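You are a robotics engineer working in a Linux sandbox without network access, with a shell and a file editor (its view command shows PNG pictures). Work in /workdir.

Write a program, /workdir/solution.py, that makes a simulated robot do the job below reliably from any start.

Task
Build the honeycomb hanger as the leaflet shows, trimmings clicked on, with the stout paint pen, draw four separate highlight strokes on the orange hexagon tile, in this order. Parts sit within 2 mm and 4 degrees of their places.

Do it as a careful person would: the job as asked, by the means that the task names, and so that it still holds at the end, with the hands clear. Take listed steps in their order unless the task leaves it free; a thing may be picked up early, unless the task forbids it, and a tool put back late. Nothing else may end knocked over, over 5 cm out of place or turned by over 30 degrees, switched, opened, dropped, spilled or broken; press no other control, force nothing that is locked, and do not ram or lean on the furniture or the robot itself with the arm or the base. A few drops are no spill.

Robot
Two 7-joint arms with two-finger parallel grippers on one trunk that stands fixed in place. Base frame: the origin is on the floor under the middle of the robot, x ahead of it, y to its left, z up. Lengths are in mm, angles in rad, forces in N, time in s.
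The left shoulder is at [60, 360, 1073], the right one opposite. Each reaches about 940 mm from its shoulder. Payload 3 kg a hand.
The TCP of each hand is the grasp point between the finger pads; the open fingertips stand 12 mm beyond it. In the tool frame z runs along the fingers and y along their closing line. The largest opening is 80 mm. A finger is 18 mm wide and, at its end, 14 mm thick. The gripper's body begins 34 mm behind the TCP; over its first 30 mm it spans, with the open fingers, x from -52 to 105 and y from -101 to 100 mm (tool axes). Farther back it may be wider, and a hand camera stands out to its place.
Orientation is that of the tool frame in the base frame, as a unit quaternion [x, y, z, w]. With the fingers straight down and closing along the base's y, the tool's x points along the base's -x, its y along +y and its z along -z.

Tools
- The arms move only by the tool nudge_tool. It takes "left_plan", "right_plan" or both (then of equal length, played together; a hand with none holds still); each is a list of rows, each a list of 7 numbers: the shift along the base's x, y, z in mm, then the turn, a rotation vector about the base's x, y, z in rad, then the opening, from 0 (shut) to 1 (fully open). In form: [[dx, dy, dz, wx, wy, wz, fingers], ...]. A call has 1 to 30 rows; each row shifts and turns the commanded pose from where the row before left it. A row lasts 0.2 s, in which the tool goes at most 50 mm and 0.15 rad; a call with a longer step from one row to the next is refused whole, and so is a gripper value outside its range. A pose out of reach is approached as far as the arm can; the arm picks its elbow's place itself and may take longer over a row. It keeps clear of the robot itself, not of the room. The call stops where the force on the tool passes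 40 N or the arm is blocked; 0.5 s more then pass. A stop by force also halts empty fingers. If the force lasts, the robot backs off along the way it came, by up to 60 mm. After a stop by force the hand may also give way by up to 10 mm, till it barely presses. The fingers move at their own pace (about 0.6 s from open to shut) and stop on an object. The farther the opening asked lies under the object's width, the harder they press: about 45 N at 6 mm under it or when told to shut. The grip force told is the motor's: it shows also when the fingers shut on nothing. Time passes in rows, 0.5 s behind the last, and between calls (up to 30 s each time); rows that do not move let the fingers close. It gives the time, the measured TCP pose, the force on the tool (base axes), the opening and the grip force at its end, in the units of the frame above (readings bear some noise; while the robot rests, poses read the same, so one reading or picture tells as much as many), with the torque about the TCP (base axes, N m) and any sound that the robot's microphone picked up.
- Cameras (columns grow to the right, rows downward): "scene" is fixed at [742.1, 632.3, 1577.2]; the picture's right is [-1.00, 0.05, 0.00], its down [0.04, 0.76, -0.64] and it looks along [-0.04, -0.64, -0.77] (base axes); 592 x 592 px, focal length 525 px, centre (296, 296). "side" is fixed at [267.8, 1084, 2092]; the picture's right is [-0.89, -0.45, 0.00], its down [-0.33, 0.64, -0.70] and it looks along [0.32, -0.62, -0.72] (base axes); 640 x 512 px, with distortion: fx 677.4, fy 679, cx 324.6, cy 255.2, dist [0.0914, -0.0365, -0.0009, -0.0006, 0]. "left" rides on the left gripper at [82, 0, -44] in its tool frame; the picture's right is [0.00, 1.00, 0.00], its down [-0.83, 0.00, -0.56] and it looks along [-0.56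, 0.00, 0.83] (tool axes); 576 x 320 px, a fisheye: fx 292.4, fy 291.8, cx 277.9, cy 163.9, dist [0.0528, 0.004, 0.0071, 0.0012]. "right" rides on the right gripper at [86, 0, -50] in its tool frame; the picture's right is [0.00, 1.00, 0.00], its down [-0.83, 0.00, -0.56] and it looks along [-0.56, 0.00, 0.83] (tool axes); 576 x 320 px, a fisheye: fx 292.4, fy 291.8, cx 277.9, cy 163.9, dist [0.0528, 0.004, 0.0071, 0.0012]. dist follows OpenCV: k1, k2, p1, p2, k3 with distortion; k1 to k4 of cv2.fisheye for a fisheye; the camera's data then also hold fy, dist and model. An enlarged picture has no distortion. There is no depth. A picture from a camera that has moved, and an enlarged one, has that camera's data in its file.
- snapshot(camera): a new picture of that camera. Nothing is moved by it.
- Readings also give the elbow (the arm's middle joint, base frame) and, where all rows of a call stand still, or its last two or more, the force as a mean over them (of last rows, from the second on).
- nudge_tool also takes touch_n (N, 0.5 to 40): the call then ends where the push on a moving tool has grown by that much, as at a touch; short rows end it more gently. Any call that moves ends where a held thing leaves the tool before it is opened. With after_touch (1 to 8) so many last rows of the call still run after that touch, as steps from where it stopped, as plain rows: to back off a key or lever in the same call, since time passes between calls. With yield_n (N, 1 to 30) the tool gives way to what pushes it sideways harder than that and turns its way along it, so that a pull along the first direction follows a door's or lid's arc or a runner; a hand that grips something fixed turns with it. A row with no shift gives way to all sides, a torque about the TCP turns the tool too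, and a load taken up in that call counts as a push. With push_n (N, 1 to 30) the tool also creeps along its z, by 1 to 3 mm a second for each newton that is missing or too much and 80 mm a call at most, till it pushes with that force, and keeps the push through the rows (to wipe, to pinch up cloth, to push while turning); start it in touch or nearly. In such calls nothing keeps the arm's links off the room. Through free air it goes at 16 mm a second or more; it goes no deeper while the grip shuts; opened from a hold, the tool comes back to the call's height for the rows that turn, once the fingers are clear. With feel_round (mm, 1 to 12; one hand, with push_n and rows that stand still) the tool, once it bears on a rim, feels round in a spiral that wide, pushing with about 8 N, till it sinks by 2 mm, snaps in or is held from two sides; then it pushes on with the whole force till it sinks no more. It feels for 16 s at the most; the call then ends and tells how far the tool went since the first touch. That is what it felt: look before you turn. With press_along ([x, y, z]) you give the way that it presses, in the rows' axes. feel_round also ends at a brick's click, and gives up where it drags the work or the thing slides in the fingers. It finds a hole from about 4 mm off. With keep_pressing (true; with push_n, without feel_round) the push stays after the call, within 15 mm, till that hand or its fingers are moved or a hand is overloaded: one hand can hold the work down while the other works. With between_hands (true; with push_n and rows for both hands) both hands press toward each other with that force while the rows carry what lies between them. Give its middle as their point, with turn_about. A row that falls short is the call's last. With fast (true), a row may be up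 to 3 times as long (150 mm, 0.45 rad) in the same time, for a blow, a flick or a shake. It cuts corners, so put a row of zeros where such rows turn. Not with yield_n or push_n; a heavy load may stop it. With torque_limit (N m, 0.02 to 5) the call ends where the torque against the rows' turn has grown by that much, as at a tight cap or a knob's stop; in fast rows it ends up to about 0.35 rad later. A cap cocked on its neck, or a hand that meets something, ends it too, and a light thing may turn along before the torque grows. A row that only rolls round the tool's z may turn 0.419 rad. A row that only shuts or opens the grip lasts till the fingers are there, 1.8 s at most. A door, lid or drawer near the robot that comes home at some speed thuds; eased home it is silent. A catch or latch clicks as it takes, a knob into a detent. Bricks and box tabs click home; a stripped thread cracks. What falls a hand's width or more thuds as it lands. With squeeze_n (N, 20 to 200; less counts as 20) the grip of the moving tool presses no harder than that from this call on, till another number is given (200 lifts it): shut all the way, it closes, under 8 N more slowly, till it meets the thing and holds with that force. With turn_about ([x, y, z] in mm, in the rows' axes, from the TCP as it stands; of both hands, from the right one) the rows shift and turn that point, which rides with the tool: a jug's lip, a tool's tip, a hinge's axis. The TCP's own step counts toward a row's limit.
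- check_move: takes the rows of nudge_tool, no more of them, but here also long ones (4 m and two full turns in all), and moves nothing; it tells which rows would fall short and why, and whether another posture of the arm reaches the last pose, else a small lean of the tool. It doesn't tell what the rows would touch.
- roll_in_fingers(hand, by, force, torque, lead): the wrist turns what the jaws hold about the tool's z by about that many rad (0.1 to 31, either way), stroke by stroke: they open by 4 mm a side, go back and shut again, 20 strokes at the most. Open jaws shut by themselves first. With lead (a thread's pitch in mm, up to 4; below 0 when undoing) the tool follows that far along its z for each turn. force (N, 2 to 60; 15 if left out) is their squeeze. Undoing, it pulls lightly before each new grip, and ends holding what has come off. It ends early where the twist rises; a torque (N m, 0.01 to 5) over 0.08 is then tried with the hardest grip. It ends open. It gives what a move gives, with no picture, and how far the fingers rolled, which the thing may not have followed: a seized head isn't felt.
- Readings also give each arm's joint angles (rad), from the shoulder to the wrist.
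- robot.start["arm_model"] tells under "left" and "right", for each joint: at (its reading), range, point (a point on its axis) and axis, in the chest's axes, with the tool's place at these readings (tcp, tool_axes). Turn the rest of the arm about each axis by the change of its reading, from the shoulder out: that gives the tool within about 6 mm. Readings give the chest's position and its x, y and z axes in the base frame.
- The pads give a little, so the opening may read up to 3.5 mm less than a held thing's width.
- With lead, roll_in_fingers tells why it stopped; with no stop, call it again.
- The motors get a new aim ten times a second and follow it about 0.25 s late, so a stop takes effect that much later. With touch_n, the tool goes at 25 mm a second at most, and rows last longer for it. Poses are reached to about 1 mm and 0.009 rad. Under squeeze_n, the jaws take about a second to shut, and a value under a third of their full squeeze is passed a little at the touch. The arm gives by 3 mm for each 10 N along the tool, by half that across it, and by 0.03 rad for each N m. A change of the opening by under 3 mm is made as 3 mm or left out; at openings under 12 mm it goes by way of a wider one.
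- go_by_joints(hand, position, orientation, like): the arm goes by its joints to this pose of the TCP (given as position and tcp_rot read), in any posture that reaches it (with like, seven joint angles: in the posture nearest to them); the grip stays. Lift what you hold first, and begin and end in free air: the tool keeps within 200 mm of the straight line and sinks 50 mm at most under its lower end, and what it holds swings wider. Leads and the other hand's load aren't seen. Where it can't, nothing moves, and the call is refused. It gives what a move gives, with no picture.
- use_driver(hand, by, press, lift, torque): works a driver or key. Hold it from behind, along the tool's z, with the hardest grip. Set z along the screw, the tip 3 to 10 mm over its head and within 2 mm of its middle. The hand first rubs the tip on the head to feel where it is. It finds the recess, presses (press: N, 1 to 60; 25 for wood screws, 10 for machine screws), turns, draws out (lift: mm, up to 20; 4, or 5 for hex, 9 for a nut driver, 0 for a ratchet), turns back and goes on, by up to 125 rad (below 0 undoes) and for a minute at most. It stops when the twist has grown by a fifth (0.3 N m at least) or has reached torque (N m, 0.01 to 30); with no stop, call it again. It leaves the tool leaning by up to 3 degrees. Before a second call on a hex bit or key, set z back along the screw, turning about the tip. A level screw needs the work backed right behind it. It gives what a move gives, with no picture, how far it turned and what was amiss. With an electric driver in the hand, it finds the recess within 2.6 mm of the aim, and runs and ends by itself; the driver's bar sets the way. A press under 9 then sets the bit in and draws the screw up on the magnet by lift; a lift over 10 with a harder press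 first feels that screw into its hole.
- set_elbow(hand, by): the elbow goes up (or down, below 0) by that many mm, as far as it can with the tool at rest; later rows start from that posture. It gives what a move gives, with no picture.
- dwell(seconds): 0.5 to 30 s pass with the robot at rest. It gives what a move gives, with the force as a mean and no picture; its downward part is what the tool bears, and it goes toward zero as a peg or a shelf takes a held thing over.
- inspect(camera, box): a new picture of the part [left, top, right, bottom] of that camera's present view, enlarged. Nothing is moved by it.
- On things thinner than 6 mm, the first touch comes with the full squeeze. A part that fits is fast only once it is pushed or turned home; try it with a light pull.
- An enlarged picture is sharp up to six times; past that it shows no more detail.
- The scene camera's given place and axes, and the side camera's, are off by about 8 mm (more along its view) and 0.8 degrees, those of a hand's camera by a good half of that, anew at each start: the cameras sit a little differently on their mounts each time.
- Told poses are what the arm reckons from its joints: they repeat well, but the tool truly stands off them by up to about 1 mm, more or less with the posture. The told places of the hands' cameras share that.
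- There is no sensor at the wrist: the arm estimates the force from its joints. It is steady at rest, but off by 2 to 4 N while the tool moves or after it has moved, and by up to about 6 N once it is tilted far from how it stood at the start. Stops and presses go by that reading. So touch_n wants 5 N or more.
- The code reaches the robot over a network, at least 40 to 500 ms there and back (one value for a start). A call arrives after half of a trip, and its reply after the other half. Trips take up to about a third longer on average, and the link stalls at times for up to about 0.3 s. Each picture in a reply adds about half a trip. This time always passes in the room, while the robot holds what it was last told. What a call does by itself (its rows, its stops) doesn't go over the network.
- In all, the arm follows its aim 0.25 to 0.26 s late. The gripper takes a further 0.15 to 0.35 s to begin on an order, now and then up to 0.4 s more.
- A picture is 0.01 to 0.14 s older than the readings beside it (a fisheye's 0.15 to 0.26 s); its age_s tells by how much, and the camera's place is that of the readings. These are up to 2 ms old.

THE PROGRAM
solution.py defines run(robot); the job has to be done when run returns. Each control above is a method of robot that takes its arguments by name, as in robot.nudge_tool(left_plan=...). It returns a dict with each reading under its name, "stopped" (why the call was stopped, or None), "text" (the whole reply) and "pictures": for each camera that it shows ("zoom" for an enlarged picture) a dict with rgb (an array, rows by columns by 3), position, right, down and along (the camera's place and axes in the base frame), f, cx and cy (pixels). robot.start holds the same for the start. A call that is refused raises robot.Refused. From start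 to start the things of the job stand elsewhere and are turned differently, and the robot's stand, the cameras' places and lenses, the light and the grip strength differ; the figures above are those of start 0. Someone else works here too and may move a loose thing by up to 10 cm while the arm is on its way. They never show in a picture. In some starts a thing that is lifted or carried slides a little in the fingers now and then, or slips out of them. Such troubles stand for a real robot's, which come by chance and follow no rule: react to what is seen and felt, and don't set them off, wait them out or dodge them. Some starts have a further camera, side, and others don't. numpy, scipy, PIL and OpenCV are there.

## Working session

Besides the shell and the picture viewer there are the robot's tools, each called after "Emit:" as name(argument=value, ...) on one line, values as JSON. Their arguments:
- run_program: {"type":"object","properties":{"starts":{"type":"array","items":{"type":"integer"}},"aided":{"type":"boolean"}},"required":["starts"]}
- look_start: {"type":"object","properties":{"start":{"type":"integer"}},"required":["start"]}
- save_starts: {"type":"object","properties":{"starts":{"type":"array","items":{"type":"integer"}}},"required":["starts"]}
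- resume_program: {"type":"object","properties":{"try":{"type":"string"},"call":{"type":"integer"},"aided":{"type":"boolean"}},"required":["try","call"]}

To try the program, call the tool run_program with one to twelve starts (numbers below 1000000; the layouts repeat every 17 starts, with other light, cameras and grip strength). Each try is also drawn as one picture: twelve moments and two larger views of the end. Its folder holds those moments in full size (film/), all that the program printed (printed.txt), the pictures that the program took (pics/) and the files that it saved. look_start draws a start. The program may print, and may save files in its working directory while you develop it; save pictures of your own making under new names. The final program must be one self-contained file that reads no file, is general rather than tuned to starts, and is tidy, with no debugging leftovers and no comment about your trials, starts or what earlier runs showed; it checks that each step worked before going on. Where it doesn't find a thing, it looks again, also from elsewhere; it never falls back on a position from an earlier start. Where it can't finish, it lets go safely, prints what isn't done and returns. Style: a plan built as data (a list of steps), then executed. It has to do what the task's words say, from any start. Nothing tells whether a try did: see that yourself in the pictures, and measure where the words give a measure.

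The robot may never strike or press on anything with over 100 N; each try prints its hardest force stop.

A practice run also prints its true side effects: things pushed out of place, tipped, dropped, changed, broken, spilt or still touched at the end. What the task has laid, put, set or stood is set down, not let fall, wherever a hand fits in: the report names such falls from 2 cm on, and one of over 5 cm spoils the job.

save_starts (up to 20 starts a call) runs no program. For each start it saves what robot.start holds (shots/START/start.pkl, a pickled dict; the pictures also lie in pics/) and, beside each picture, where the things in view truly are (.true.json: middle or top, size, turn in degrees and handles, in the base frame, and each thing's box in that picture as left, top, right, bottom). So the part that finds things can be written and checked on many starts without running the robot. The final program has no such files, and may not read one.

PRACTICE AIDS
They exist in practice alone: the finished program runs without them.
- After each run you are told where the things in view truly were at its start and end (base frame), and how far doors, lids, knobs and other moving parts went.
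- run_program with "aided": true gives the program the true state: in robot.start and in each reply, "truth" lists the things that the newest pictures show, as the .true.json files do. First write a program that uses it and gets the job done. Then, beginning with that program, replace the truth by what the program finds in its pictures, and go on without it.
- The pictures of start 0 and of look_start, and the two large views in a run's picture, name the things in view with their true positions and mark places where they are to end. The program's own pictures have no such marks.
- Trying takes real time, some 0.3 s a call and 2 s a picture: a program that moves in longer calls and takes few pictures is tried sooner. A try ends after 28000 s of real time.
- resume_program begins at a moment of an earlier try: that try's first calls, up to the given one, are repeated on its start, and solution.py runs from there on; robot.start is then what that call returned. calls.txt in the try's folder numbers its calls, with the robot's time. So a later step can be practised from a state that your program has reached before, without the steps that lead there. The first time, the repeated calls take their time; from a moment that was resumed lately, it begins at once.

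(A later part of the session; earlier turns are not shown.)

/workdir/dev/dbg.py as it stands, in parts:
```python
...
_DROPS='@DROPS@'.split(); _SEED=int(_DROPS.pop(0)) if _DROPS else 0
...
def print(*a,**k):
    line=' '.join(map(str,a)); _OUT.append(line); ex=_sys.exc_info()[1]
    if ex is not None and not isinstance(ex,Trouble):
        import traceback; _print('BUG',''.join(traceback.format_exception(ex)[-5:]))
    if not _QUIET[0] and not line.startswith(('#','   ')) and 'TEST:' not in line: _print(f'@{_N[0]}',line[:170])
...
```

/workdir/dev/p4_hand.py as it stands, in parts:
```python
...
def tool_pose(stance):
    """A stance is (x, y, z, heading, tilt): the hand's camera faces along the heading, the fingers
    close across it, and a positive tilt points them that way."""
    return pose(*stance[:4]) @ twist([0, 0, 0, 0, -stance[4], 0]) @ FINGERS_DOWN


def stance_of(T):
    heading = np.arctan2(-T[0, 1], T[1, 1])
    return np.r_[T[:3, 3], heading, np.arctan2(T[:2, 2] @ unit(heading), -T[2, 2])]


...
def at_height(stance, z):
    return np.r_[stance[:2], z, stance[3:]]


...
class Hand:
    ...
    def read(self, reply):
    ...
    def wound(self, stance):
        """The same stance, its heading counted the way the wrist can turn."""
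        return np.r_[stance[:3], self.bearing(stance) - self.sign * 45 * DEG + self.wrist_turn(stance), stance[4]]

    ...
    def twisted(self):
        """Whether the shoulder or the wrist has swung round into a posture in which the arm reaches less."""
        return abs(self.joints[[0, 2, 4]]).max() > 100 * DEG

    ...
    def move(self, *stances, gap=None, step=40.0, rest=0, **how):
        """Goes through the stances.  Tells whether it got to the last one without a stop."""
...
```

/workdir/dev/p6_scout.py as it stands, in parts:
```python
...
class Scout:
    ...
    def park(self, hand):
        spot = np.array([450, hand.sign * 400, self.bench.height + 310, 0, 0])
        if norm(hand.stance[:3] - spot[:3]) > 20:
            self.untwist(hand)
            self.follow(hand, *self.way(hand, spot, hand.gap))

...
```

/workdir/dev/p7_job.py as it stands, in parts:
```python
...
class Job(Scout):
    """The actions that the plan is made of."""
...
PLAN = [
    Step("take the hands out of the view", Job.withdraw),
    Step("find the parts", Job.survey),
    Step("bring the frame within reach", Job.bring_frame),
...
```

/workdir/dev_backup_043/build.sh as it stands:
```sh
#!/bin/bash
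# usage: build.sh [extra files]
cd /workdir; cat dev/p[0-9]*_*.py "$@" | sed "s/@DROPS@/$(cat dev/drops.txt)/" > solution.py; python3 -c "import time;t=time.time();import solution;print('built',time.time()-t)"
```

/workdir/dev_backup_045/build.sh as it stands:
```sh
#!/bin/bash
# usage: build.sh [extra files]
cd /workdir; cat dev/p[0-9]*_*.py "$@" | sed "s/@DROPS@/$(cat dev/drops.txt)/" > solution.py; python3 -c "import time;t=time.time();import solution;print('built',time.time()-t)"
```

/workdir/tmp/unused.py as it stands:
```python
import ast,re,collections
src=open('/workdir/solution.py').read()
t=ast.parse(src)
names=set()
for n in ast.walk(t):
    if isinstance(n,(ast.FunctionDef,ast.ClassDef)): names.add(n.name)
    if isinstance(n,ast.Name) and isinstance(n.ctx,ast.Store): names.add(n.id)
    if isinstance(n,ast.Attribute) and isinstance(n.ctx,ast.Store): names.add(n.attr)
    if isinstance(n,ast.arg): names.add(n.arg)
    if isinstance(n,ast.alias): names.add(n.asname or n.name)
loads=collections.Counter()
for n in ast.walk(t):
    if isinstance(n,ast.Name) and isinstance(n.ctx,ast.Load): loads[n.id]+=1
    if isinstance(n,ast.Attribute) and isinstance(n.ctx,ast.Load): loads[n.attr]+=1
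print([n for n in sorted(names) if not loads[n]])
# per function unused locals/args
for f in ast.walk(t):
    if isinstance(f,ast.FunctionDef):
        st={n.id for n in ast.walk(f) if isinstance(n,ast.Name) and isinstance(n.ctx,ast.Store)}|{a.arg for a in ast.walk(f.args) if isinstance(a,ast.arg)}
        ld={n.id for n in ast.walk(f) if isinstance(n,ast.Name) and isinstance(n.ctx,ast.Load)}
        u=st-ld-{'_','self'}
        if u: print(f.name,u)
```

```bash
cd /workdir; sed -n 290,560p dev/p7_job.py
```

```text
            in_line = not kind.period or abs(wrap(yaw_of(miss), kind.period)) < turn
            if found.quality > CONVINCING and in_place and in_line:
                return True
            if found.quality > 0.9 and name not in self.clicked:
                break
        return False

    def hover(self, hand, stance):
        if norm(hand.stance[:3] - raised(stance, HOVER)[:3]) > 15 or abs(hand.stance[3] - stance[3]) > 0.2:
            self.travel(hand, raised(stance, HOVER), 40)

    def press_home(self, name):
        """Presses on the top of a trimming with the shut fingers till it clicks."""
        hand, stance = self.placed[name]
        for force, step in PRESSES:
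            clicks = hand.clicks
            self.hover(hand, stance)
            top = np.r_[apply(self.bench.seat(name), [0, 0, KINDS[name].height + FINGERTIP]), stance[3], 0]
            self.follow(hand, raised(top, 20), gap=0, rest=5)
            self.follow(hand, raised(top, 5), step=5)
            self.lower(hand, top, force, step)
            if hand.clicks > clicks:
                self.clicked.add(name)
            self.follow(hand, raised(top, 20), step=5)
            self.follow(hand, raised(stance, HOVER), gap=40, rest=4)
            if name in self.clicked:
                return
            self.sight_frame(hand, name)
        raise Trouble(f"the {KINDS[name].title} does not click")

    def secure(self, name):
        """Puts a part on its seat, clicks it home if it is a trimming, and sees that it sits right."""
        if name not in self.bench.mounted:
            self.place(name)
        if name not in self.clicked and not self.seated(name, 2.5 * DEG):
            self.bench.unfasten(name)
            self.fallen.add(name)
            if not self.sight(self.placed[name][0], name, 6, 0.3):
                self.lost.add(name)
            raise Trouble(f"the {KINDS[name].title} does not sit right on its peg")
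        if name in PEGS:
            if name not in self.clicked:
                self.press_home(name)
            if not self.seated(name, 4.5 * DEG):
                raise Trouble(f"the {KINDS[name].title} clicked on, but is not seen in its place")

    def mount(self, name):
        """Secures a part, after the tiles that are in doubt."""
        for part in [tile for tile in POCKETS if tile in self.doubted] + [name]:
            self.secure(part)
            self.doubted.discard(part)

    # ----- drawing

    def fetch_pen(self):
        """Takes the pen out of its stand and carries it to the orange tile."""
        for _ in range(6):
            pair = self.planner.drawing()
            if pair is None:
                self.bring_frame()
            elif self.take("pen", pair[0]):
                hand = pair[0].hand
                self.take_up("pen", pair[0])
                self.follow(hand, raised(hand.stance, STAND_HEIGHT + 14 - PEN_FOOT), step=10, rest=3)
                self.check_pen()
                self.carry(raised(pair[1].stance, 36))
                return self.check_pen()
        raise Trouble("the pen could not be taken")

    def check_pen(self):
        """Finds how the pen sits in the fingers.  It can slide far, and has to be taken anew then."""
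        self.measure_load()
        if norm(self.load.held[:3, 3]) > PEN_TIPS + FINGERTIP + 9:
            raise Trouble("the pen has slid in the fingers")

    def nib_stance(self, x, y):
        """The stance that brings the nib to a point of the orange tile's face."""
        point = apply(self.bench.at["orange"], [x, y, TILE_HEIGHT])
        return self.load.stance_for(pose(*point, yaw_of(self.load.pose())))

    def view_tile(self):
        """Holds the pen where it hides none of the strokes, and looks at it and at the orange tile."""
        hand = self.load.hand
        beyond = self.nib_stance(0, 12 if unit(hand.stance[3]) @ self.bench.at["orange"][:2, 1] > 0 else -28)
        to_eye = hand.camera()[:3, 3] - self.load.pose()[:3, 3]
        stance = beyond + np.r_[24 * to_eye / to_eye[2], 0, 0]
        self.follow(hand, at_height(hand.stance, stance[2]), stance, step=10, rest=3)
        self.check_pen()
        self.sight_frame(hand, "orange")
        view = self.picture(hand, "orange", self.bench.at["orange"], 4)
        found = self.fit(hand, "orange", self.bench.at["orange"], 4, 0.1, view=view)
        if found.quality < CONVINCING:
            raise Trouble("the orange tile is not seen on its seat")
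        self.bench.put("orange", levelled(found.pose))
        return view

    def painted(self, view, y):
        """Whether the tile shows white along a stroke."""
        strip = box(np.linspace(-0.38, 0.38, 40) * STROKE_LENGTH, y + np.linspace(-2.5, 2.5, 21), [TILE_HEIGHT])
        rgb = view.sample(view.rgb, view.pixels(apply(self.bench.at["orange"], strip).reshape(40, 21, 3)))
        return np.mean(np.any(rgb[..., 2] > 0.55 * rgb[..., 0], axis=1)) > 0.8

    def draw(self, y):
        """Draws a stroke on the orange tile, pressing harder till it shows."""
        if self.load is None:
            self.return_pen()
            self.fetch_pen()
            if self.painted(self.view_tile(), y) and y in self.begun:
                return
        hand = self.load.hand
        for depth in NIB_DEPTHS:
            start, end = (self.nib_stance(side * STROKE_LENGTH / 2, y) for side in (-1, 1))
            self.follow(hand, at_height(start, hand.stance[2]), raised(start, 12), step=10)
            self.approach(hand, raised(start, 3))
            touch = self.lower(hand, start, 5, step=0.6)
            if abs(touch) < 2.5:
                self.begun.add(y)
                hand.move(raised(start, touch - depth), raised(start, touch - depth), raised(end, touch - depth),
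                          raised(end, touch - depth), raised(end, touch + 8), step=1.5)
                self.check_load()
            if self.painted(self.view_tile(), y) and y in self.begun:
                return
        raise Trouble("the pen leaves no stroke")

    def pick_up_pen(self):
        """Takes the fallen pen so that it can be stood up, first shifting it if need be."""
        for _ in range(10):
            hold = self.planner.standing_up()
            if hold is None:
                move = self.planner.way_for("pen")
                if move is None:
                    break
                self.make_way(move)
            elif self.take("pen", hold):
                return self.take_up("pen", hold)
        self.lost.add("pen")
        raise Trouble("the fallen pen could not be picked up")

    def return_pen(self):
        """Stands the pen in its stand, from the hand or from where it fell."""
        if self.load is None and self.bench.askew("pen"):
            self.pick_up_pen()
        if self.load is None:
            return
        load, hand = self.load, self.load.hand
        clear = STAND_HEIGHT + 2 - PEN_FOOT
        for _ in range(5):
            hold = self.planner.stowing(hand, np.arctan2(-load.held[0, 2], -load.held[2, 2]))
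            if hold is None:
                break
            self.carry(load.stance_at(apply(self.bench.at["stand"], [0, 0, STAND_HEIGHT + 26]), hold.stance))
            self.measure_load()
            if not self.sight(hand, "stand", 14, 0.25):
                self.search({"stand"})
                continue
            goal = load.stance_for(pose(*apply(self.bench.at["stand"], [0, 0, PEN_FOOT]), yaw_of(load.pose())))
            self.approach(hand, raised(goal, clear))
            if self.lower(hand, goal, 8, step=2) < 5:
                self.bench.put("pen", load.pose())
                self.let_go(hand, load.grip.gap())
                if self.sight(hand, "pen", 5, 0):
                    return
                self.lost.add("stand")
                raise Trouble("the pen is not seen in its stand")
            self.follow(hand, raised(goal, clear + 14), step=5, rest=3)
        raise Trouble("the pen does not go into its stand")

    def restore_stand(self):
        """Slides the pen's stand back the way it came, if it had to make way."""
        spots = sorted(box(range(-15, 16, 15), range(-15, 16, 15), [0]), key=norm)
        for _ in range(3 * len(self.stand_trail)):
            while self.stand_trail and norm(self.bench.at["stand"][:2, 3] - self.stand_trail[-1][:2, 3]) < 25:
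                self.stand_trail.pop()
            goals = [pose(*spot) @ home for home in self.stand_trail[-1:] for spot in spots]
            move = self.planner.shift_to("stand", goals)
            if move is None:
                break
            self.shift(move)
        if self.stand_trail:
            raise Trouble("the pen stand could not be put back")

    # ----- troubles

    def set_down(self):
        """Puts the load back where it came from; if that keeps failing, on what is below it."""
        load, hand = self.load, self.load.hand
        load.tries += 1
        if load.name == "pen" and load.tries == 1:
            return self.return_pen()
        if load.tries < 4:
            self.carry(raised(load.origin, STAND_HEIGHT + 14 if load.name == "pen" else 20))
        self.lower(hand, at_height(hand.stance, load.origin[2]), 8, step=2)
        self.lose()
        self.let_go(hand, load.grip.gap())

    def lose(self):
        """Notes that the load is out of the hand, and has to be looked for."""
        self.bench.put(self.load.name, self.load.pose())
        self.lost.add(self.load.name)
        self.fallen.add(self.load.name)
        self.load = None

    def clear_hands(self):
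        """Leaves both hands empty and well above the table."""
        if self.load and self.load.gone():
            print(f"the {KINDS[self.load.name].title} fell")
            self.load.hand.grip(self.load.grip.gap())   # the fingers may have shut on a peg instead
            self.lose()
        elif self.load:
            self.set_down()
        for hand in self.hands:
            if hand.stance[2] < self.bench.height + TRAVEL - 5:
                self.untwist(hand)
                self.follow(hand, at_height(hand.stance, max(self.bench.height + TRAVEL, hand.stance[2])), step=15)

    def attempt(self, step):
        """Does a step.  After a trouble it clears the hands, finds again what may have moved, and tries anew."""
        troubles = []
        while len(troubles) < TRIES and all(troubles.count(trouble) < REPEATS for trouble in troubles):
            try:
                if troubles:
                    self.clear_hands()
                    self.search(self.lost, skip=len(troubles) - 1)
                step.action(self, *step.arguments)
                return True
            except Exception as trouble:    # a refused call or a fit that breaks down is a trouble like the others
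                print(f"{step.text}: {trouble}")
                troubles.append(str(trouble))
        return False

    def withdraw(self):
        self.clear_hands()
        for hand in self.hands:
            self.park(hand)


# --------------------------------------------------------------------------- the plan

class Step(NamedTuple):
    text: str
    action: Callable
    arguments: tuple = ()


TRIES, REPEATS = 12, 5      # a step is given up after so many troubles, or so many of the same one
PLAN = [
    Step("take the hands out of the view", Job.withdraw),
    Step("find the parts", Job.survey),
    Step("bring the frame within reach", Job.bring_frame),
    *(Step(f"lay the {KINDS[name].title} into the frame", Job.mount, (name,)) for name in POCKETS),
    *(Step(f"click the {KINDS[name].title} on", Job.mount, (name,)) for name in PEGS),
    *(Step(f"draw stroke {k}", Job.draw, (y,)) for k, y in enumerate(STROKES, 1)),
    Step("put the pen back", Job.return_pen),
    Step("put the pen stand back", Job.restore_stand),
]
LEAVE = Step("let go and clear the hands", Job.withdraw)


def run(robot):
    job = Job(robot)
    left = list(itertools.dropwhile(job.attempt, PLAN))
    if not job.attempt(LEAVE):
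        left.append(LEAVE)
    print("not done: " + "; ".join(step.text for step in left) if left else "done")
```

```bash
cd /workdir; cat dev/dbg.py
```

```text
import pickle as _pk, sys as _sys, time as _time
np.set_printoptions(precision=2, suppress=True, linewidth=160)
_LOG = []
_NAMES={'honeycomb frame':'frame','teal hexagon tile':'teal','orange hexagon tile':'orange','white hexagon tile':'white','red bead':'bead','small sunflower':'sunflower','gingham bow':'bow','resin bee':'bee','stout paint pen':'pen','pen stand':'stand'}
_TRUTH = {}
_N = [0, 0.0]
def _truth(reply):
    for t in reply.get('truth') or ():
        if t['name'] in _NAMES:
            k=_NAMES[t['name']]; T=pose(t['centre'][0],t['centre'][1],t['foot_top_z'][0],t['yaw']*DEG)
            if k=='frame': T=T@pose(0,-19.3)
            if k=='bow': T=T@pose(0,11.7)
            _TRUTH[k]=(T,_N[0],t)
def _who(n=2, count=3):
    f=_sys._getframe(n); out=[]
    while f and len(out)<count:
        if f.f_code.co_name not in ('follow','move','play','rest','look','_look','_logged_look','call','_logged_fit','fit','<genexpr>'): out.append(f.f_code.co_name)
        f=f.f_back
    return '<'.join(out)
_DROPS='@DROPS@'.split(); _SEED=int(_DROPS.pop(0)) if _DROPS else 0
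_TAPE=[]; _QUIET=[False]; _print=print
_OUT=[]
def print(*a,**k):
    line=' '.join(map(str,a)); _OUT.append(line); ex=_sys.exc_info()[1]
    if ex is not None and not isinstance(ex,Trouble):
        import traceback; _print('BUG',''.join(traceback.format_exception(ex)[-5:]))
    if not _QUIET[0] and not line.startswith(('#','   ')) and 'TEST:' not in line: _print(f'@{_N[0]}',line[:170])
def _pack(rep): return {**rep,'pictures':{c:{**p,'rgb':cv2.imencode('.png',p['rgb'])[1]} for c,p in rep.get('pictures',{}).items()}}
def _unpack(rep): return {**rep,'pictures':{c:{**p,'rgb':cv2.imdecode(p['rgb'],1)} for c,p in rep['pictures'].items()}}
class _Cut(BaseException): pass
class _Spy:
    def __init__(self, robot):
        self.r=robot; self.start=robot.start; self.Refused=robot.Refused; self.old=[]
        if robot.start['t']>0 and len(open('/workdir/dev/resume.txt').read().split())==2:
            run_,n=open('/workdir/dev/resume.txt').read().split()
            tape=_pk.load(open(f'/workdir/runs/{run_}/tape.pkl','rb')); self.start=_unpack(tape[0][2]); self.old=tape[1:int(n)+1]
            assert abs(self.old[-1][2].get('t',robot.start['t'])-robot.start['t'])<1.5,(self.old[-1][2].get('t'),robot.start['t'])
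        _TAPE.append(('start',{},_pack(self.start)))
    def __getattr__(self, name):
        fn=getattr(self.r,name)
        def call(**k):
            drop=False
            if _time.process_time()>900 or _N[0]>1000: _print('DBG: cut off'); raise _Cut
            if name=='nudge_tool' and _DROPS:
                f=_sys._getframe(1); chain=[]; job=None
                while f:
                    chain.append(f.f_code.co_name)
                    if f.f_code.co_name=='carry': job=f.f_locals['self']
                    f=f.f_back
                key=job and job.load.name+('back' if 'return_pen' in chain else '')
                side='left_plan' if 'left_plan' in k else 'right_plan'; rows=k[side]
                if key in _DROPS and len(rows)>8:
                    _DROPS.remove(key); rng=np.random.default_rng(int(abs(self.start['left_position'][0])*10)+len(_DROPS)+_SEED)
                    n=int(rng.integers(max(4,len(rows)//2-1),len(rows)-3)); rows=[list(r) for r in rows[:n+2]]
                    for r in rows[n-2:]: r[6]=min(1,(max(job.load.gap,15)+14)/80)
                    k={**k,side:rows}; drop=True
            if self.old:
                nm,k0,rep=self.old.pop(0); rep=_unpack(rep); _QUIET[0]=len(self.old)>1
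                if nm!=name or repr(k0)[:60]!=repr(k)[:60]: _print('DIVERGED',_N[0]+1,nm,name)
            else: _QUIET[0]=False; rep=fn(**k)
            if drop: rep={**rep,'stopped':'TEST: the held thing left the tool'}
            _TAPE.append((name,k,_pack(rep))); _N[0]+=1; _N[1]=rep.get('t',_N[1]); _truth(rep)
            if name=='go_by_joints': print(f"@JOINTS {k['hand']} {k['position']} ->",rep[k['hand']+'_position'],rep[k['hand']+'_joint angles'],rep['stopped'])
            if name=='nudge_tool':
                side='left' if 'left_plan' in k else 'right'; rows=np.array(k[side+'_plan'])
                T=np.eye(4); T[:3,:3]=Rotation.from_quat(rep[side+'_tcp_rot']).as_matrix(); T[:3,3]=rep[side+'_position']; st=stance_of(T)
                extra=[l for l in rep['text'].split('\n') if not l.startswith(('left_','right_','t:','chest','truth','left joints','right joints','stopped'))]
                print(f"#{_N[0]} t{_N[1]:.0f} {_who(1)} {side[0]} {len(rows)}r", {a:b for a,b in k.items() if 'plan' not in a} or '', '->', np.round(st[:3],1), np.round(st[3:]/DEG,1), 'gap',rep[side+'_finger_gap'],int(rep[side+'_grip_force']),'F',np.array(rep[side+'_force']), (rep['stopped'] or '').split('hand): ')[-1][:60].replace('the force on the tool changed by as much as was asked; the c','TOUCH'), ' '.join(extra)[:200])
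            return rep
        return call
_look = Hand.look
def _logged_look(self, *a, **k):
    v = _look(self, *a, **k)
    _LOG.append(dict(hand=self.side, f=v.f, centre=v.centre, camera=v.camera, gap=self.gap, tool=v.tool, mount=self.mount, correction=self.correction.copy(), tag=_who(1), call=_N[0]))
    return v
Hand.look = _logged_look
_fit = Scout.fit
def _logged_fit(self, hand, name, guess, *a, **k):
    t0=_time.process_time(); g=_fit(self, hand, name, guess, *a, **k); e=_LOG[-1]
    e.update(name=name, guess=guess, args=a[:3], pose=g.pose, quality=g.quality, at=dict(self.bench.at))
    err=''
    if name in _TRUTH and _TRUTH[name][1]==_N[0]:
        T=_TRUTH[name][0]; e['truth']=T; P=KINDS[name].period; R=pose(yaw=-stance_of(hand.tool)[3])[:3,:3]
        err=f"err(fwd,left,up) {R@(g.pose[:3,3]-T[:3,3])} {wrap(yaw_of(g.pose)-yaw_of(T),P)/DEG if P else 0:.1f}"
    print(f"#{_N[0]} L{len(_LOG)-1} {_who(1)} {hand.side[0]} {name} q{g.quality:.2f} n0", np.round(g.pose[:3,3],1), f"yaw{yaw_of(g.pose)/DEG:.1f} lean{lean_of(g.pose)/DEG:.1f} d{norm(g.pose[:3,3]-guess[:3,3]):.1f}", err, f"{_time.process_time()-t0:.1f}s")
    return g
Scout.fit = _logged_fit
_sf = Scout.sight_fallen
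def _logged_sf(self, hand, name, point):
    t0=_time.process_time(); ok=_sf(self, hand, name, point); e=_LOG[-1]; T=self.bench.at.get(name) if ok else None; t=_TRUTH.get(name)
    e.update(name=name, point=point, pose=T, at=dict(self.bench.at), truth=t and t[2])
    print(f"#{_N[0]} L{len(_LOG)-1} FALLEN {_who(2)} {hand.side[0]} {name} at {np.round(point)}", ok and f"mid {np.round(KINDS[name].middle(T),1)} yaw{yaw_of(T)/DEG:.0f} lean{lean_of(T)/DEG:.0f}", 'true', t and t[1]==_N[0] and (t[2]['centre'],t[2]['yaw'],t[2].get('tilt'),t[2]['foot_top_z']), f"{_time.process_time()-t0:.1f}s")
    return ok
Scout.sight_fallen = _logged_sf
_shift = Job.shift
def _logged_shift(self, m):
    print(f"   MOVE {m.name} {m.hold.hand.side} heading{m.hold.stance[3]/DEG:.0f} {m.hold.grip} lift{m.lift} -> {m.goal[:3,3]}"); _shift(self, m)
Job.shift = _logged_shift
_app = Job.approach
def _approach(self, hand, stance):
    _app(self, hand, stance); print('   approach miss', hand.tool[:3,3]-stance[:3], (stance_of(hand.tool)[3:]-hand.wound(stance)[3:]+np.pi)%(2*np.pi)/DEG-180, 'held', self.load.held[:3,3] if self.load else '')
Job.approach = _approach
def _dropper(fn):
    def wrapped(self, *a):
        load=self.load; hit=[d for d in _DROPS if d.startswith(load.name+'@')]
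        if hit and not _QUIET[0]:
            _DROPS.remove(hit[0]); x,y,z=map(float,hit[0].split('@')[1].split(',')); self.line_up() if load.name!='pen' else 0
            goal=load.stance_at(apply(self.bench.at['frame'],[x,y,z]),load.hand.stance)
            self.follow(load.hand,at_height(goal,load.hand.stance[2]),goal,step=10,rest=3); load.hand.grip(max(load.gap,15)+14); load.hand.rest(5)
            self.follow(load.hand,raised(goal,60 if load.name!='pen' else 80),step=10); load.hand.grip(0); load.hand.settle_grip(); raise Trouble('TEST: dropped')
        return fn(self,*a)
    return wrapped
_take_up=Job.take_up
def _slide_up(self,name,hold):
    _take_up(self,name,hold); hit=[d for d in _DROPS if d.startswith(name+'~')]
    if hit and not _QUIET[0]:
        _DROPS.remove(hit[0]); h=hold.hand; h.grip(30); self.follow(h,raised(h.stance,float(hit[0].split('~')[1])),step=8,rest=3); h.grip(0); h.settle_grip()
        print('TEST: slid'); by=float(hit[0].split('~')[1])
        def once(hand,st,**k):
            del self.follow; self.follow(hand,raised(st,-by),**k)
        self.follow=once
Job.take_up=_slide_up
Job.thread=_dropper(Job.thread); Job.view_tile=_dropper(Job.view_tile)
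_push = Job.push
def _logged_push(self, name, hand, start, end):
    print(f"PUSH {name} {hand.side} {start[:3]} h{start[3]/DEG:.0f} t{start[4]/DEG:.0f} by {(end-start)[:2]}"); _push(self, name, hand, start, end)
Job.push = _logged_push
_run = run
def _transplant(spy):
    """Replays an earlier try with its own code, then goes on with this code after a trouble."""
    run_,n,_=open('/workdir/dev/resume.txt').read().split(); n=int(n); d=f'/workdir/runs/{run_}'
    G={'print':lambda *a:None}; exec(compile(open(d+'/solution.py').read().split('import pickle as _pk')[0],'old','exec'),G)
    tape=_pk.load(open(d+'/tape.pkl','rb'))
    class Stop(BaseException): pass
    class R:
        start=_unpack(tape[0][2]); Refused=KeyError; k=0
        def __getattr__(s,name):
            def fn(**k):
                if s.k>=n: raise Stop
                s.k+=1; assert tape[s.k][0]==name,(s.k,name); return _unpack(tape[s.k][2])
            return fn
    old=G['Job'](R()); lost=set()
    srch=old.search
    def search(names,*a,**k):
        at={m:old.bench.at[m] for m in names if m in old.bench.at}
        try: return srch(names,*a,**k)
        except Stop: old.bench.at.update(at); old.lost|=set(names); raise
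    old.search=search; ov=old.overlook; tones={}
    def overlook(h,l):
        c=ov(h,l); tones[h]=Chart(c.view,740).table_tone; return c
    old.overlook=overlook
    try:
        for i,step in enumerate(G['PLAN']): old.attempt(step)
    except Stop: pass
    spy.start=R.start; job=Job(spy); _N[0]=n; _TAPE[:]=tape[:n+1]
    for k,v in vars(old).items():
        if k not in ('robot','hands','bench','planner','search','overlook'): setattr(job,k,v)
    vars(job.bench).update(vars(old.bench)); job.bench.tabulated=None; m=dict(zip(old.hands,job.hands))
    for a,b in m.items(): vars(b).update({k:v for k,v in vars(a).items() if k!='robot'}); b.read(spy.r.start) if b.side+'_position' in spy.r.start else 0; b.aim=b.tool; b.stance=b.wound(stance_of(b.tool))
    job.placed={k:(m[h],s) for k,(h,s) in job.placed.items()}
    job.table_tones={m[h]:t for h,t in tones.items()}
    if job.load: job.load.__class__=Load; job.load.hand=m[job.load.hand]
    def again(job): job.clear_hands(); job.search(job.lost)
    left=list(itertools.dropwhile(job.attempt,[Step('again',again)]+PLAN[i:])); job.attempt(LEAVE); print('left',[s.text for s in left])
def _scrambled(spy):
    rng=np.random.default_rng(int(abs(spy.start['left_position'][0])*10+abs(spy.start['right_position'][1])*1000)+_SEED)
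    job=Job(spy); [job.attempt(s) for s in PLAN[:2]]
    def one(job,name):
        T=job.bench.at[name]; h=job.bench.height
        if name=='stand': goals=[g for g in job.planner.places('stand')]; goals=[goals[k] for k in rng.permutation(len(goals))]
        elif name=='frame': goals=[pose(rng.uniform(700,860),rng.uniform(-170,170),h,yaw_of(T)+rng.uniform(-75,75)*DEG) for _ in range(150)]
        else: goals=[pose(rng.uniform(590,900),rng.uniform(-470,470),h,yaw_of(T)+rng.uniform(-120,120)*DEG) for _ in range(150)]
        move=job.planner.shift_to(name,goals,lambda g: name!='stand' or abs(g[1,3])>180)
        if move: job.shift(move)
    if 'scramble' in _DROPS:
        for name in [*rng.permutation(list(SEATS))[:3],'frame',*rng.permutation(list(SEATS))[:3],'frame','stand']: job.attempt(Step('scramble',one,(str(name),)))
    job.attempt(LEAVE); new=Job(spy); new.hands[:]=job.hands
    tilts=[int(d[4:]) for d in _DROPS if d.startswith('tilt')]
    if tilts: Planner.TILTS['pen']=(int(rng.choice(tilts)),)
    print('scrambled; pen tilts',Planner.TILTS['pen'])
    left=list(itertools.dropwhile(new.attempt,PLAN)); new.attempt(LEAVE); print('left',[s.text for s in left])
def run(robot):
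    global _run
    if any(d=='scramble' or d.startswith('tilt') for d in _DROPS): _run=_scrambled
    try: (_transplant if robot.start['t']>0 and len(open('/workdir/dev/resume.txt').read().split())==3 else _run)(_Spy(robot))
    except _Cut: pass
    finally:
        open('debug.txt','w').write('\n'.join(_OUT)+'\n')
        _pk.dump(_LOG, open('log.pkl', 'wb')); _pk.dump(_TAPE, open('tape.pkl', 'wb'))
```

```bash
cd /workdir; cat tmp/joints.py; cat tmp/posture.py; python3 tmp/posture.py 048 2>&1 | tail -30; dev/build.sh dev/dbg.py; awk 'length>120' dev/p[0-9]*_*.py | wc -l; python3 tmp/unused.py
```

```text
import pickle,sys,glob,numpy as np
np.set_printoptions(precision=2,suppress=True,linewidth=200)
T=pickle.load(open(glob.glob('/workdir/runs/'+sys.argv[1]+'*')[0]+'/tape.pkl','rb')); side=sys.argv[2]
print(np.array(T[0][2]['arm_model'][side]['range']).T)
a,b=map(int,sys.argv[3:5]); step=int(sys.argv[5]) if len(sys.argv)>5 else 1
ks=[k for k in range(a,b+1) if T[k][0]=='nudge_tool' and side+'_plan' in T[k][1]][::step]
for k in ks:
    r=T[k][2]; print(k,np.array(r[side+'_position']).round(),np.array(r[side+'_joint angles']),np.array(r[side+'_elbow']).round(),[l for l in r['text'].split('\n') if 'reach' in l])
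import pickle,sys,glob,numpy as np,os
np.set_printoptions(precision=2,suppress=True,linewidth=200)
out={}
for d in sorted(sum((glob.glob('/workdir/runs/'+a+'*') for a in sys.argv[1:]),[])):
    T=pickle.load(open(d+'/tape.pkl','rb'))
    for side in ('left','right'):
        ks=[k for k in range(1,len(T)) if side+'_plan' in T[k][1]]
        J=np.array([T[k][2][side+'_joint angles'] for k in ks]); P=np.array([T[k][2][side+'_position'] for k in ks]); E=np.array([T[k][2][side+'_elbow'] for k in ks])
        out[os.path.basename(d),side]=(np.array(ks),J,P,E,[('reach' in T[k][2]['text']) for k in ks])
pickle.dump(out,open('/workdir/tmp/postures.pkl','wb'))
for (run,side),(ks,J,P,E,R) in out.items():
    m=abs(J[:,[0,2,4]]).max(0)
    if m.max()>1.15 or any(R) or J[:,5].min()<0.2: print(run,side,'max|j1,j3,j5|',m,'j6min',J[:,5].min(),'reach msgs',sum(R),'first',ks[np.argmax(abs(J[:,[0,2,4]]).max(1)>1.15)],'n',(abs(J[:,[0,2,4]]).max(1)>1.15).sum())
print(len(out))
048_start3007 left max|j1,j3,j5| [2.86 2.43 1.73] j6min 0.382 reach msgs 7 first 36 n 234
048_start3007 right max|j1,j3,j5| [2.46 2.69 1.44] j6min 0.229 reach msgs 0 first 694 n 79
048_start3008 right max|j1,j3,j5| [0.87 0.39 0.58] j6min -0.103 reach msgs 0 first 2 n 0
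048_start3009 left max|j1,j3,j5| [0.7  0.56 0.88] j6min -0.105 reach msgs 0 first 1 n 0
048_start3009 right max|j1,j3,j5| [0.48 0.54 1.49] j6min 0.459 reach msgs 0 first 393 n 5
048_start3011 left max|j1,j3,j5| [0.65 0.49 0.74] j6min 0.031 reach msgs 0 first 1 n 0
048_start3011 right max|j1,j3,j5| [1.04 0.43 0.43] j6min 0.051 reach msgs 0 first 2 n 0
048_start3012 left max|j1,j3,j5| [0.66 0.35 0.91] j6min -0.131 reach msgs 0 first 1 n 0
048_start3012 right max|j1,j3,j5| [0.78 0.83 0.88] j6min 0.15 reach msgs 0 first 2 n 0
048_start3013 left max|j1,j3,j5| [1.07 0.88 0.87] j6min 0.138 reach msgs 0 first 1 n 0
048_start3013 right max|j1,j3,j5| [0.53 0.35 0.71] j6min 0.056 reach msgs 0 first 2 n 0
048_start3014 left max|j1,j3,j5| [0.92 0.99 2.84] j6min -0.578 reach msgs 24 first 649 n 29
048_start3014 right max|j1,j3,j5| [0.68 0.6  0.73] j6min 0.047 reach msgs 0 first 2 n 0
048_start3016 right max|j1,j3,j5| [0.75 0.85 1.05] j6min 0.087 reach msgs 0 first 2 n 0
22
built 0.6370930671691895
0
['_', '__class__', '__getattr__']
print {'k'}
_transplant {'lost', 'Refused', 'start'}
fn {'k'}
```

```bash
cd /workdir; timeout 550 python3 tmp/plan1.py 2>&1 | tail -25
```

```text
    frame[l h-62 t0 lift0] (825,133)->(680,-40) turn 0
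    bow[r h25 t20 ROUGH lift0] (855,-157)->(785,-175) turn 0
    7.1s
12 near 549 sides [-687.  500.] leaflet [1014.   66.] -9 210
    frame[r h73 t0 lift0] (816,-99)->(665,-20) turn 0
    0.7s
13 near 547 sides [-633.  546.] leaflet [938. 165.] -7 205
    frame[l h-36 t0 lift0] (734,116)->(650,20) turn 0
    teal[r h-160 t-29 lift0] (884,-133)->(760,125) turn 0
    2.7s
14 near 549 sides [-692.  487.] leaflet [979. -54.] 1 189
    bead[r h77 t0 lift0] (646,60)->(610,50) turn 0
    frame[l h-43 t20 lift0] (876,131)->(695,100) turn 0
    2.5s
15 near 549 sides [-648.  532.] leaflet [1012.  -18.] 1 225
    white[l h-54 t0 lift0] (671,-6)->(685,150) turn 0
    frame[l h-45 t20 lift0] (840,41)->(665,0) turn 0
    bee[l h-33 t20 lift0] (853,314)->(810,325) turn 0
    3.6s
16 near 547 sides [-643.  539.] leaflet [980.  -9.] 6 223
    frame[l h-58 t0 lift0] (771,48)->(665,20) turn 0
      carry teal high 92
    stand[r h57 t0 lift0] (707,-206)->(785,-296) turn 0
    bow[r h144 t-29 ROUGH lift0] (886,-181)->(785,-175) turn 0
    3.7s
```

```bash
cd /workdir; timeout 300 python3 tmp/plan1.py 2>&1 | grep -c FAIL & python3 tmp/joints.py 048_start3007 left 20 330 12; python3 tmp/joints.py 048_start3014 left 640 700 4; wait
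```

```text
[[-2.86 -1.73 -2.86  0.1  -2.86 -0.58 -3.65]
 [ 2.86  1.73  2.86  3.04  2.86  3.12  2.08]]
25 [854. 314. 824.] [-0.05  0.97  0.13  1.32  0.15  0.56 -0.69] [ 367.  366. 1184.] []
52 [ 591. -104.  760.] [ 2.86 -1.54 -1.92  1.61 -1.53  0.88 -0.07] [ 386.  374. 1054.] []
79 [808. 236. 754.] [ 2.74 -1.45 -2.07  1.07 -1.21  1.2  -1.45] [ 381.  418. 1071.] []
107 [ 451.  401. 1049.] [ 1.04 -0.9  -1.01  2.53 -0.75  1.28  0.51] [  10.  585. 1305.] []
174 [ 450.  401. 1050.] [ 1.28 -1.25 -1.09  2.49 -1.01  1.58  0.72] [  48.  657. 1208.] []
205 [695.  52. 915.] [ 2.73 -1.31 -1.72  1.45 -1.29  1.46 -1.51] [ 375.  409. 1142.] []
224 [628.  45. 791.] [ 2.7  -1.3  -1.95  1.71 -1.33  1.18  0.74] [ 375.  425. 1129.] []
270 [687.  30. 786.] [ 2.81 -1.45 -1.89  1.42 -1.4   1.28 -0.08] [ 385.  388. 1087.] []
313 [633. 288. 823.] [ 2.06 -1.45 -1.72  2.   -1.52  1.39 -1.11] [ 280.  600. 1098.] []
330 [632. 288. 820.] [ 2.21 -0.96 -2.04  2.03 -1.12  0.95  1.93] [ 287.  540. 1223.] []
[[-2.86 -1.73 -2.86  0.1  -2.86 -0.58 -3.65]
 [ 2.86  1.73  2.86  3.04  2.86  3.12  2.08]]
0Traceback (most recent call last):
  File "/workdir/tmp/joints.py", line 6, in <module>
    ks=[k for k in range(a,b+1) if T[k][0]=='nudge_tool' and side+'_plan' in T[k][1]][::step]
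                                   ~^^^
IndexError: list index out of range
```

```bash
cd /workdir; python3 tmp/joints.py 048_start3014 left 640 680 3; python3 - <<'E'
p='dev/dbg.py'; s=open(p).read()
s=s.replace('''def run(robot):
    global _run
''','''_mount=Job.mount
def _twisted_mount(self,name):
    if 'twist' in _DROPS and name in ('orange','teal','bee') and name not in self.bench.mounted and ('tw'+name) not in _DROPS:
        _DROPS.append('tw'+name)
        for h in self.hands:
            for o in self.hands:
                if o is not h: self.park(o) if not o.twisted() else 0
            h.move(at_height(h.stance,self.bench.height+350),step=20)
            like=np.array([2.7,-1.3,-1.9,1.7,-1.3,1.2,0] if name!='teal' else [0.2,0.3,-0.3,1.9,2.8,-0.5,-2.5])*[h.sign,1,h.sign,1,h.sign,1,1]
            for st in ([620,h.sign*330,self.bench.height+350,0,0],[620,h.sign*330,self.bench.height+350,0,-0.5],[700,h.sign*330,self.bench.height+350,0,-1.0]):
                st=np.array(st,float)
                try: h.read(self.robot.go_by_joints(hand=h.side,position=st[:3].tolist(),orientation=Rotation.from_matrix(tool_pose(st)[:3,:3]).as_quat().tolist(),like=like.tolist()))
                except self.robot.Refused as e: print('TWIST refused',e.args); continue
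                h.aim,h.stance=h.tool,h.wound(stance_of(h.tool)); print('TWIST',h.side,h.joints,h.twisted())
                if h.twisted(): break
    _mount(self,name)
for _k,_s in enumerate(PLAN):
    if _s.action is _mount: PLAN[_k]=_s._replace(action=_twisted_mount)
def run(robot):
    global _run
''')
open(p,'w').write(s)
E
echo "2 twist" > dev/drops.txt; dev/build.sh dev/dbg.py
```

```text
[[-2.86 -1.73 -2.86  0.1  -2.86 -0.58 -3.65]
 [ 2.86  1.73  2.86  3.04  2.86  3.12  2.08]]
built 0.48327159881591797Traceback (most recent call last):
  File "/workdir/tmp/joints.py", line 6, in <module>
    ks=[k for k in range(a,b+1) if T[k][0]=='nudge_tool' and side+'_plan' in T[k][1]][::step]
                                   ~^^^
IndexError: list index out of range
```

Emit:
run_program(starts=[3000,3001], aided=true)

```text
start 3000: the program ran to its end; ended at 483 s after 302 calls; force stops 0; side effects: none; picture: runs/049_start3000/film.png
truly, at the start (base frame, mm): honeycomb frame middle [837.0, -68.0, 753.0], turned -85.0 degrees; teal hexagon tile middle [665.0, -336.0, 747.0], turned -167.0 degrees; orange hexagon tile middle [752.0, 300.0, 747.0], turned -167.0 degrees; white hexagon tile middle [757.0, 184.0, 747.0], turned 153.0 degrees; red bead middle [585.0, 131.0, 747.0], turned 169.0 degrees; small sunflower middle [612.0, -91.0, 747.0], turned 113.0 degrees; gingham bow middle [773.0, -497.0, 748.0], turned -57.0 degrees; resin bee middle [658.0, 18.0, 747.0], turned -129.0 degrees; stout paint pen middle [772.0, -359.0, 811.0], turned -102.0 degrees; pen stand middle [771.0, -359.0, 763.0], turned -102.0 degrees
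truly, at the end (base frame, mm): honeycomb frame middle [700.0, -18.0, 753.0], turned -85.0 degrees; teal hexagon tile middle [676.0, 39.0, 753.0], turned -145.0 degrees; orange hexagon tile middle [647.0, -24.0, 753.0], turned -85.0 degrees; white hexagon tile middle [687.0, -79.0, 753.0], turned 155.0 degrees; red bead middle [669.0, -21.0, 767.0], turned 164.0 degrees; small sunflower middle [686.0, -79.0, 768.0], turned 132.0 degrees; gingham bow middle [713.0, -17.0, 768.0], turned -85.0 degrees; resin bee middle [676.0, 39.0, 768.0], turned -85.0 degrees; stout paint pen middle [773.0, -359.0, 812.0], turned -101.0 degrees; pen stand middle [771.0, -359.0, 763.0], turned -102.0 degrees
 call
    else: _QUIET[0]=False; rep=fn(**k)
                               ~~^^^^^
           ~~~~~~~~~~~~^^
Refused: it found no way there; nothing moved

@104 TWIST refused ('it found no way there; nothing moved',)
@107 @JOINTS right [620.0, -330.0, 1090.7186101963503] -> [620.2, -330.1, 1090.7] [-1.1, 0.068, 1.175, 1.983, -0.073, 1.136, 0.106] None
@107 TWIST right [-1.1   0.07  1.18  1.98 -0.07  1.14  0.11] False
@108 @JOINTS right [620.0, -330.0, 1090.7186101963503] -> [620.4, -329.6, 1090.6] [-0.389, 0.414, 0.541, 1.475, -0.133, 1.805, 0.169] None
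@108 TWIST right [-0.39  0.41  0.54  1.48 -0.13  1.8   0.17] False
BUG   File "solution.py", line 2360, in _twisted_mount
    try: h.read(self.robot.go_by_joints(hand=h.side,position=st[:3].tolist(),orientation=Rotation.from_matrix(tool_pose(st)[:3,:3]).as_quat().tolist(),like=like.tolist()))
                ~~~~~~~~~~~~~~~~~~~~~~~^^^^^^^^^^^^^^^^^^^^^^^^^^^^^^^^^^^^^^^^^^^^^^^^^^^^^^^^^^^^^^^^^^^^^^^^^^^^^^^^^^^^^^^^^^^^^^^^^^^^^^^^^^^^^^^^^^^^^^^^^^^^^^^^^^^
  File "solution.py", line 2227, in call
    else: _QUIET[0]=False; rep=fn(**k)
                               ~~^^^^^
           ~~~~~~~~~~~~^^
Refused: it found no way there; nothing moved

@108 TWIST refused ('it found no way there; nothing moved',)
@169 @JOINTS left [620.0, 330.0, 1090.42869324796] -> [620.0, 329.7, 1091.0] [1.929, -1.173, -1.293, 1.89, -1.105, 1.691, 0.761] None
@169 TWIST left [ 1.93 -1.17 -1.29  1.89 -1.1   1.69  0.76] True
@171 @JOINTS right [620.0, -330.0, 1090.42869324796] -> [620.5, -329.8, 1090.0] [-1.723, -0.819, 1.433, 1.929, 0.82, 1.422, -0.508] None
@171 TWIST right [-1.72 -0.82  1.43  1.93  0.82  1.42 -0.51] False
@172 @JOINTS right [620.0, -330.0, 1090.42869324796] -> [619.5, -329.5, 1090.2] [-2.197, -0.792, 1.815, 1.435, 0.579, 1.963, -0.393] None
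@172 TWIST right [-2.2  -0.79  1.81  1.44  0.58  1.96 -0.39] True
@174 @JOINTS left [620.0, 300.0, 1090.42869324796] -> [620.2, 299.8, 1090.3] [0.185, 0.035, -0.077, 1.974, 0.002, 1.136, 0.106] None
@177 @JOINTS right [620.0, -300.0, 1090.42869324796] -> [620.3, -299.9, 1090.1] [-0.178, 0.035, 0.288, 1.977, -0.009, 1.131, 0.115] None
@300 done

start 3001: the program ran to its end; ended at 698 s after 371 calls; force stops 0; side effects: none; picture: runs/049_start3001/film.png
truly, at the start (base frame, mm): honeycomb frame middle [734.0, 28.0, 753.0], turned -59.0 degrees; teal hexagon tile middle [851.0, -399.0, 747.0], turned -86.0 degrees; orange hexagon tile middle [608.0, 238.0, 747.0], turned -172.0 degrees; white hexagon tile middle [758.0, 362.0, 747.0], turned 123.0 degrees; red bead middle [740.0, 205.0, 747.0], turned 23.0 degrees; small sunflower middle [617.0, -218.0, 747.0], turned 85.0 degrees; gingham bow middle [922.0, -239.0, 748.0], turned 45.0 degrees; resin bee middle [641.0, 336.0, 747.0], turned -179.0 degrees; stout paint pen middle [748.0, -247.0, 811.0], turned -97.0 degrees; pen stand middle [747.0, -248.0, 763.0], turned -97.0 degrees
truly, at the end (base frame, mm): honeycomb frame middle [685.0, 31.0, 753.0], turned -58.0 degrees; teal hexagon tile middle [638.0, 71.0, 753.0], turned -58.0 degrees; orange hexagon tile middle [640.0, 3.0, 753.0], turned -58.0 degrees; white hexagon tile middle [700.0, -29.0, 753.0], turned 122.0 degrees; red bead middle [659.0, 15.0, 767.0], turned 23.0 degrees; small sunflower middle [700.0, -29.0, 768.0], turned 86.0 degrees; gingham bow middle [697.0, 38.0, 768.0], turned -59.0 degrees; resin bee middle [638.0, 71.0, 768.0], turned -58.0 degrees; stout paint pen middle [748.0, -244.0, 812.0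], turned -92.0 degrees; pen stand middle [746.0, -245.0, 763.0], turned -108.0 degrees
           ~~~~~~~~~~~~^^
Refused: it found no way there; nothing moved

@85 TWIST refused ('it found no way there; nothing moved',)
@88 @JOINTS right [620.0, -330.0, 1090.332595782264] -> [619.9, -329.7, 1090.8] [-1.089, 0.065, 1.162, 1.984, -0.061, 1.134, 0.099] None
@88 TWIST right [-1.09  0.07  1.16  1.98 -0.06  1.13  0.1 ] False
@89 @JOINTS right [620.0, -330.0, 1090.332595782264] -> [620.0, -329.9, 1090.2] [-0.391, 0.417, 0.545, 1.473, -0.134, 1.806, 0.169] None
@89 TWIST right [-0.39  0.42  0.55  1.47 -0.13  1.81  0.17] False
BUG   File "solution.py", line 2360, in _twisted_mount
    try: h.read(self.robot.go_by_joints(hand=h.side,position=st[:3].tolist(),orientation=Rotation.from_matrix(tool_pose(st)[:3,:3]).as_quat().tolist(),like=like.tolist()))
                ~~~~~~~~~~~~~~~~~~~~~~~^^^^^^^^^^^^^^^^^^^^^^^^^^^^^^^^^^^^^^^^^^^^^^^^^^^^^^^^^^^^^^^^^^^^^^^^^^^^^^^^^^^^^^^^^^^^^^^^^^^^^^^^^^^^^^^^^^^^^^^^^^^^^^^^^^^
  File "solution.py", line 2227, in call
    else: _QUIET[0]=False; rep=fn(**k)
                               ~~^^^^^
           ~~~~~~~~~~~~^^
Refused: it found no way there; nothing moved

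@89 TWIST refused ('it found no way there; nothing moved',)
@123 @JOINTS left [620.0, 300.0, 1090.0545063375753] -> [619.9, 299.9, 1089.4] [0.283, 0.033, -0.178, 1.979, 0.005, 1.129, 0.101] None
@182 @JOINTS left [620.0, 330.0, 1090.6369227157638] -> [620.2, 329.9, 1090.5] [1.925, -1.173, -1.295, 1.894, -1.103, 1.686, 0.757] None
@182 TWIST left [ 1.93 -1.17 -1.29  1.89 -1.1   1.69  0.76] True
@184 @JOINTS right [620.0, -330.0, 1090.6369227157638] -> [619.6, -330.0, 1090.4] [-1.721, -0.817, 1.433, 1.929, 0.819, 1.426, -0.504] None
@184 TWIST right [-1.72 -0.82  1.43  1.93  0.82  1.43 -0.5 ] False
@185 @JOINTS right [620.0, -330.0, 1090.6369227157638] -> [619.7, -330.2, 1090.8] [-2.197, -0.792, 1.81, 1.438, 0.585, 1.962, -0.393] None
@185 TWIST right [-2.2  -0.79  1.81  1.44  0.58  1.96 -0.39] True
@187 @JOINTS right [620.0, -300.0, 1090.6369227157638] -> [619.8, -300.2, 1090.5] [-0.11, 0.03, 0.218, 1.981, -0.005, 1.127, 0.11] None
@190 @JOINTS left [620.0, 300.0, 1090.6369227157638] -> [620.0, 300.5, 1090.3] [0.22, 0.031, -0.115, 1.979, 0.003, 1.129, 0.103] None
@369 done
```

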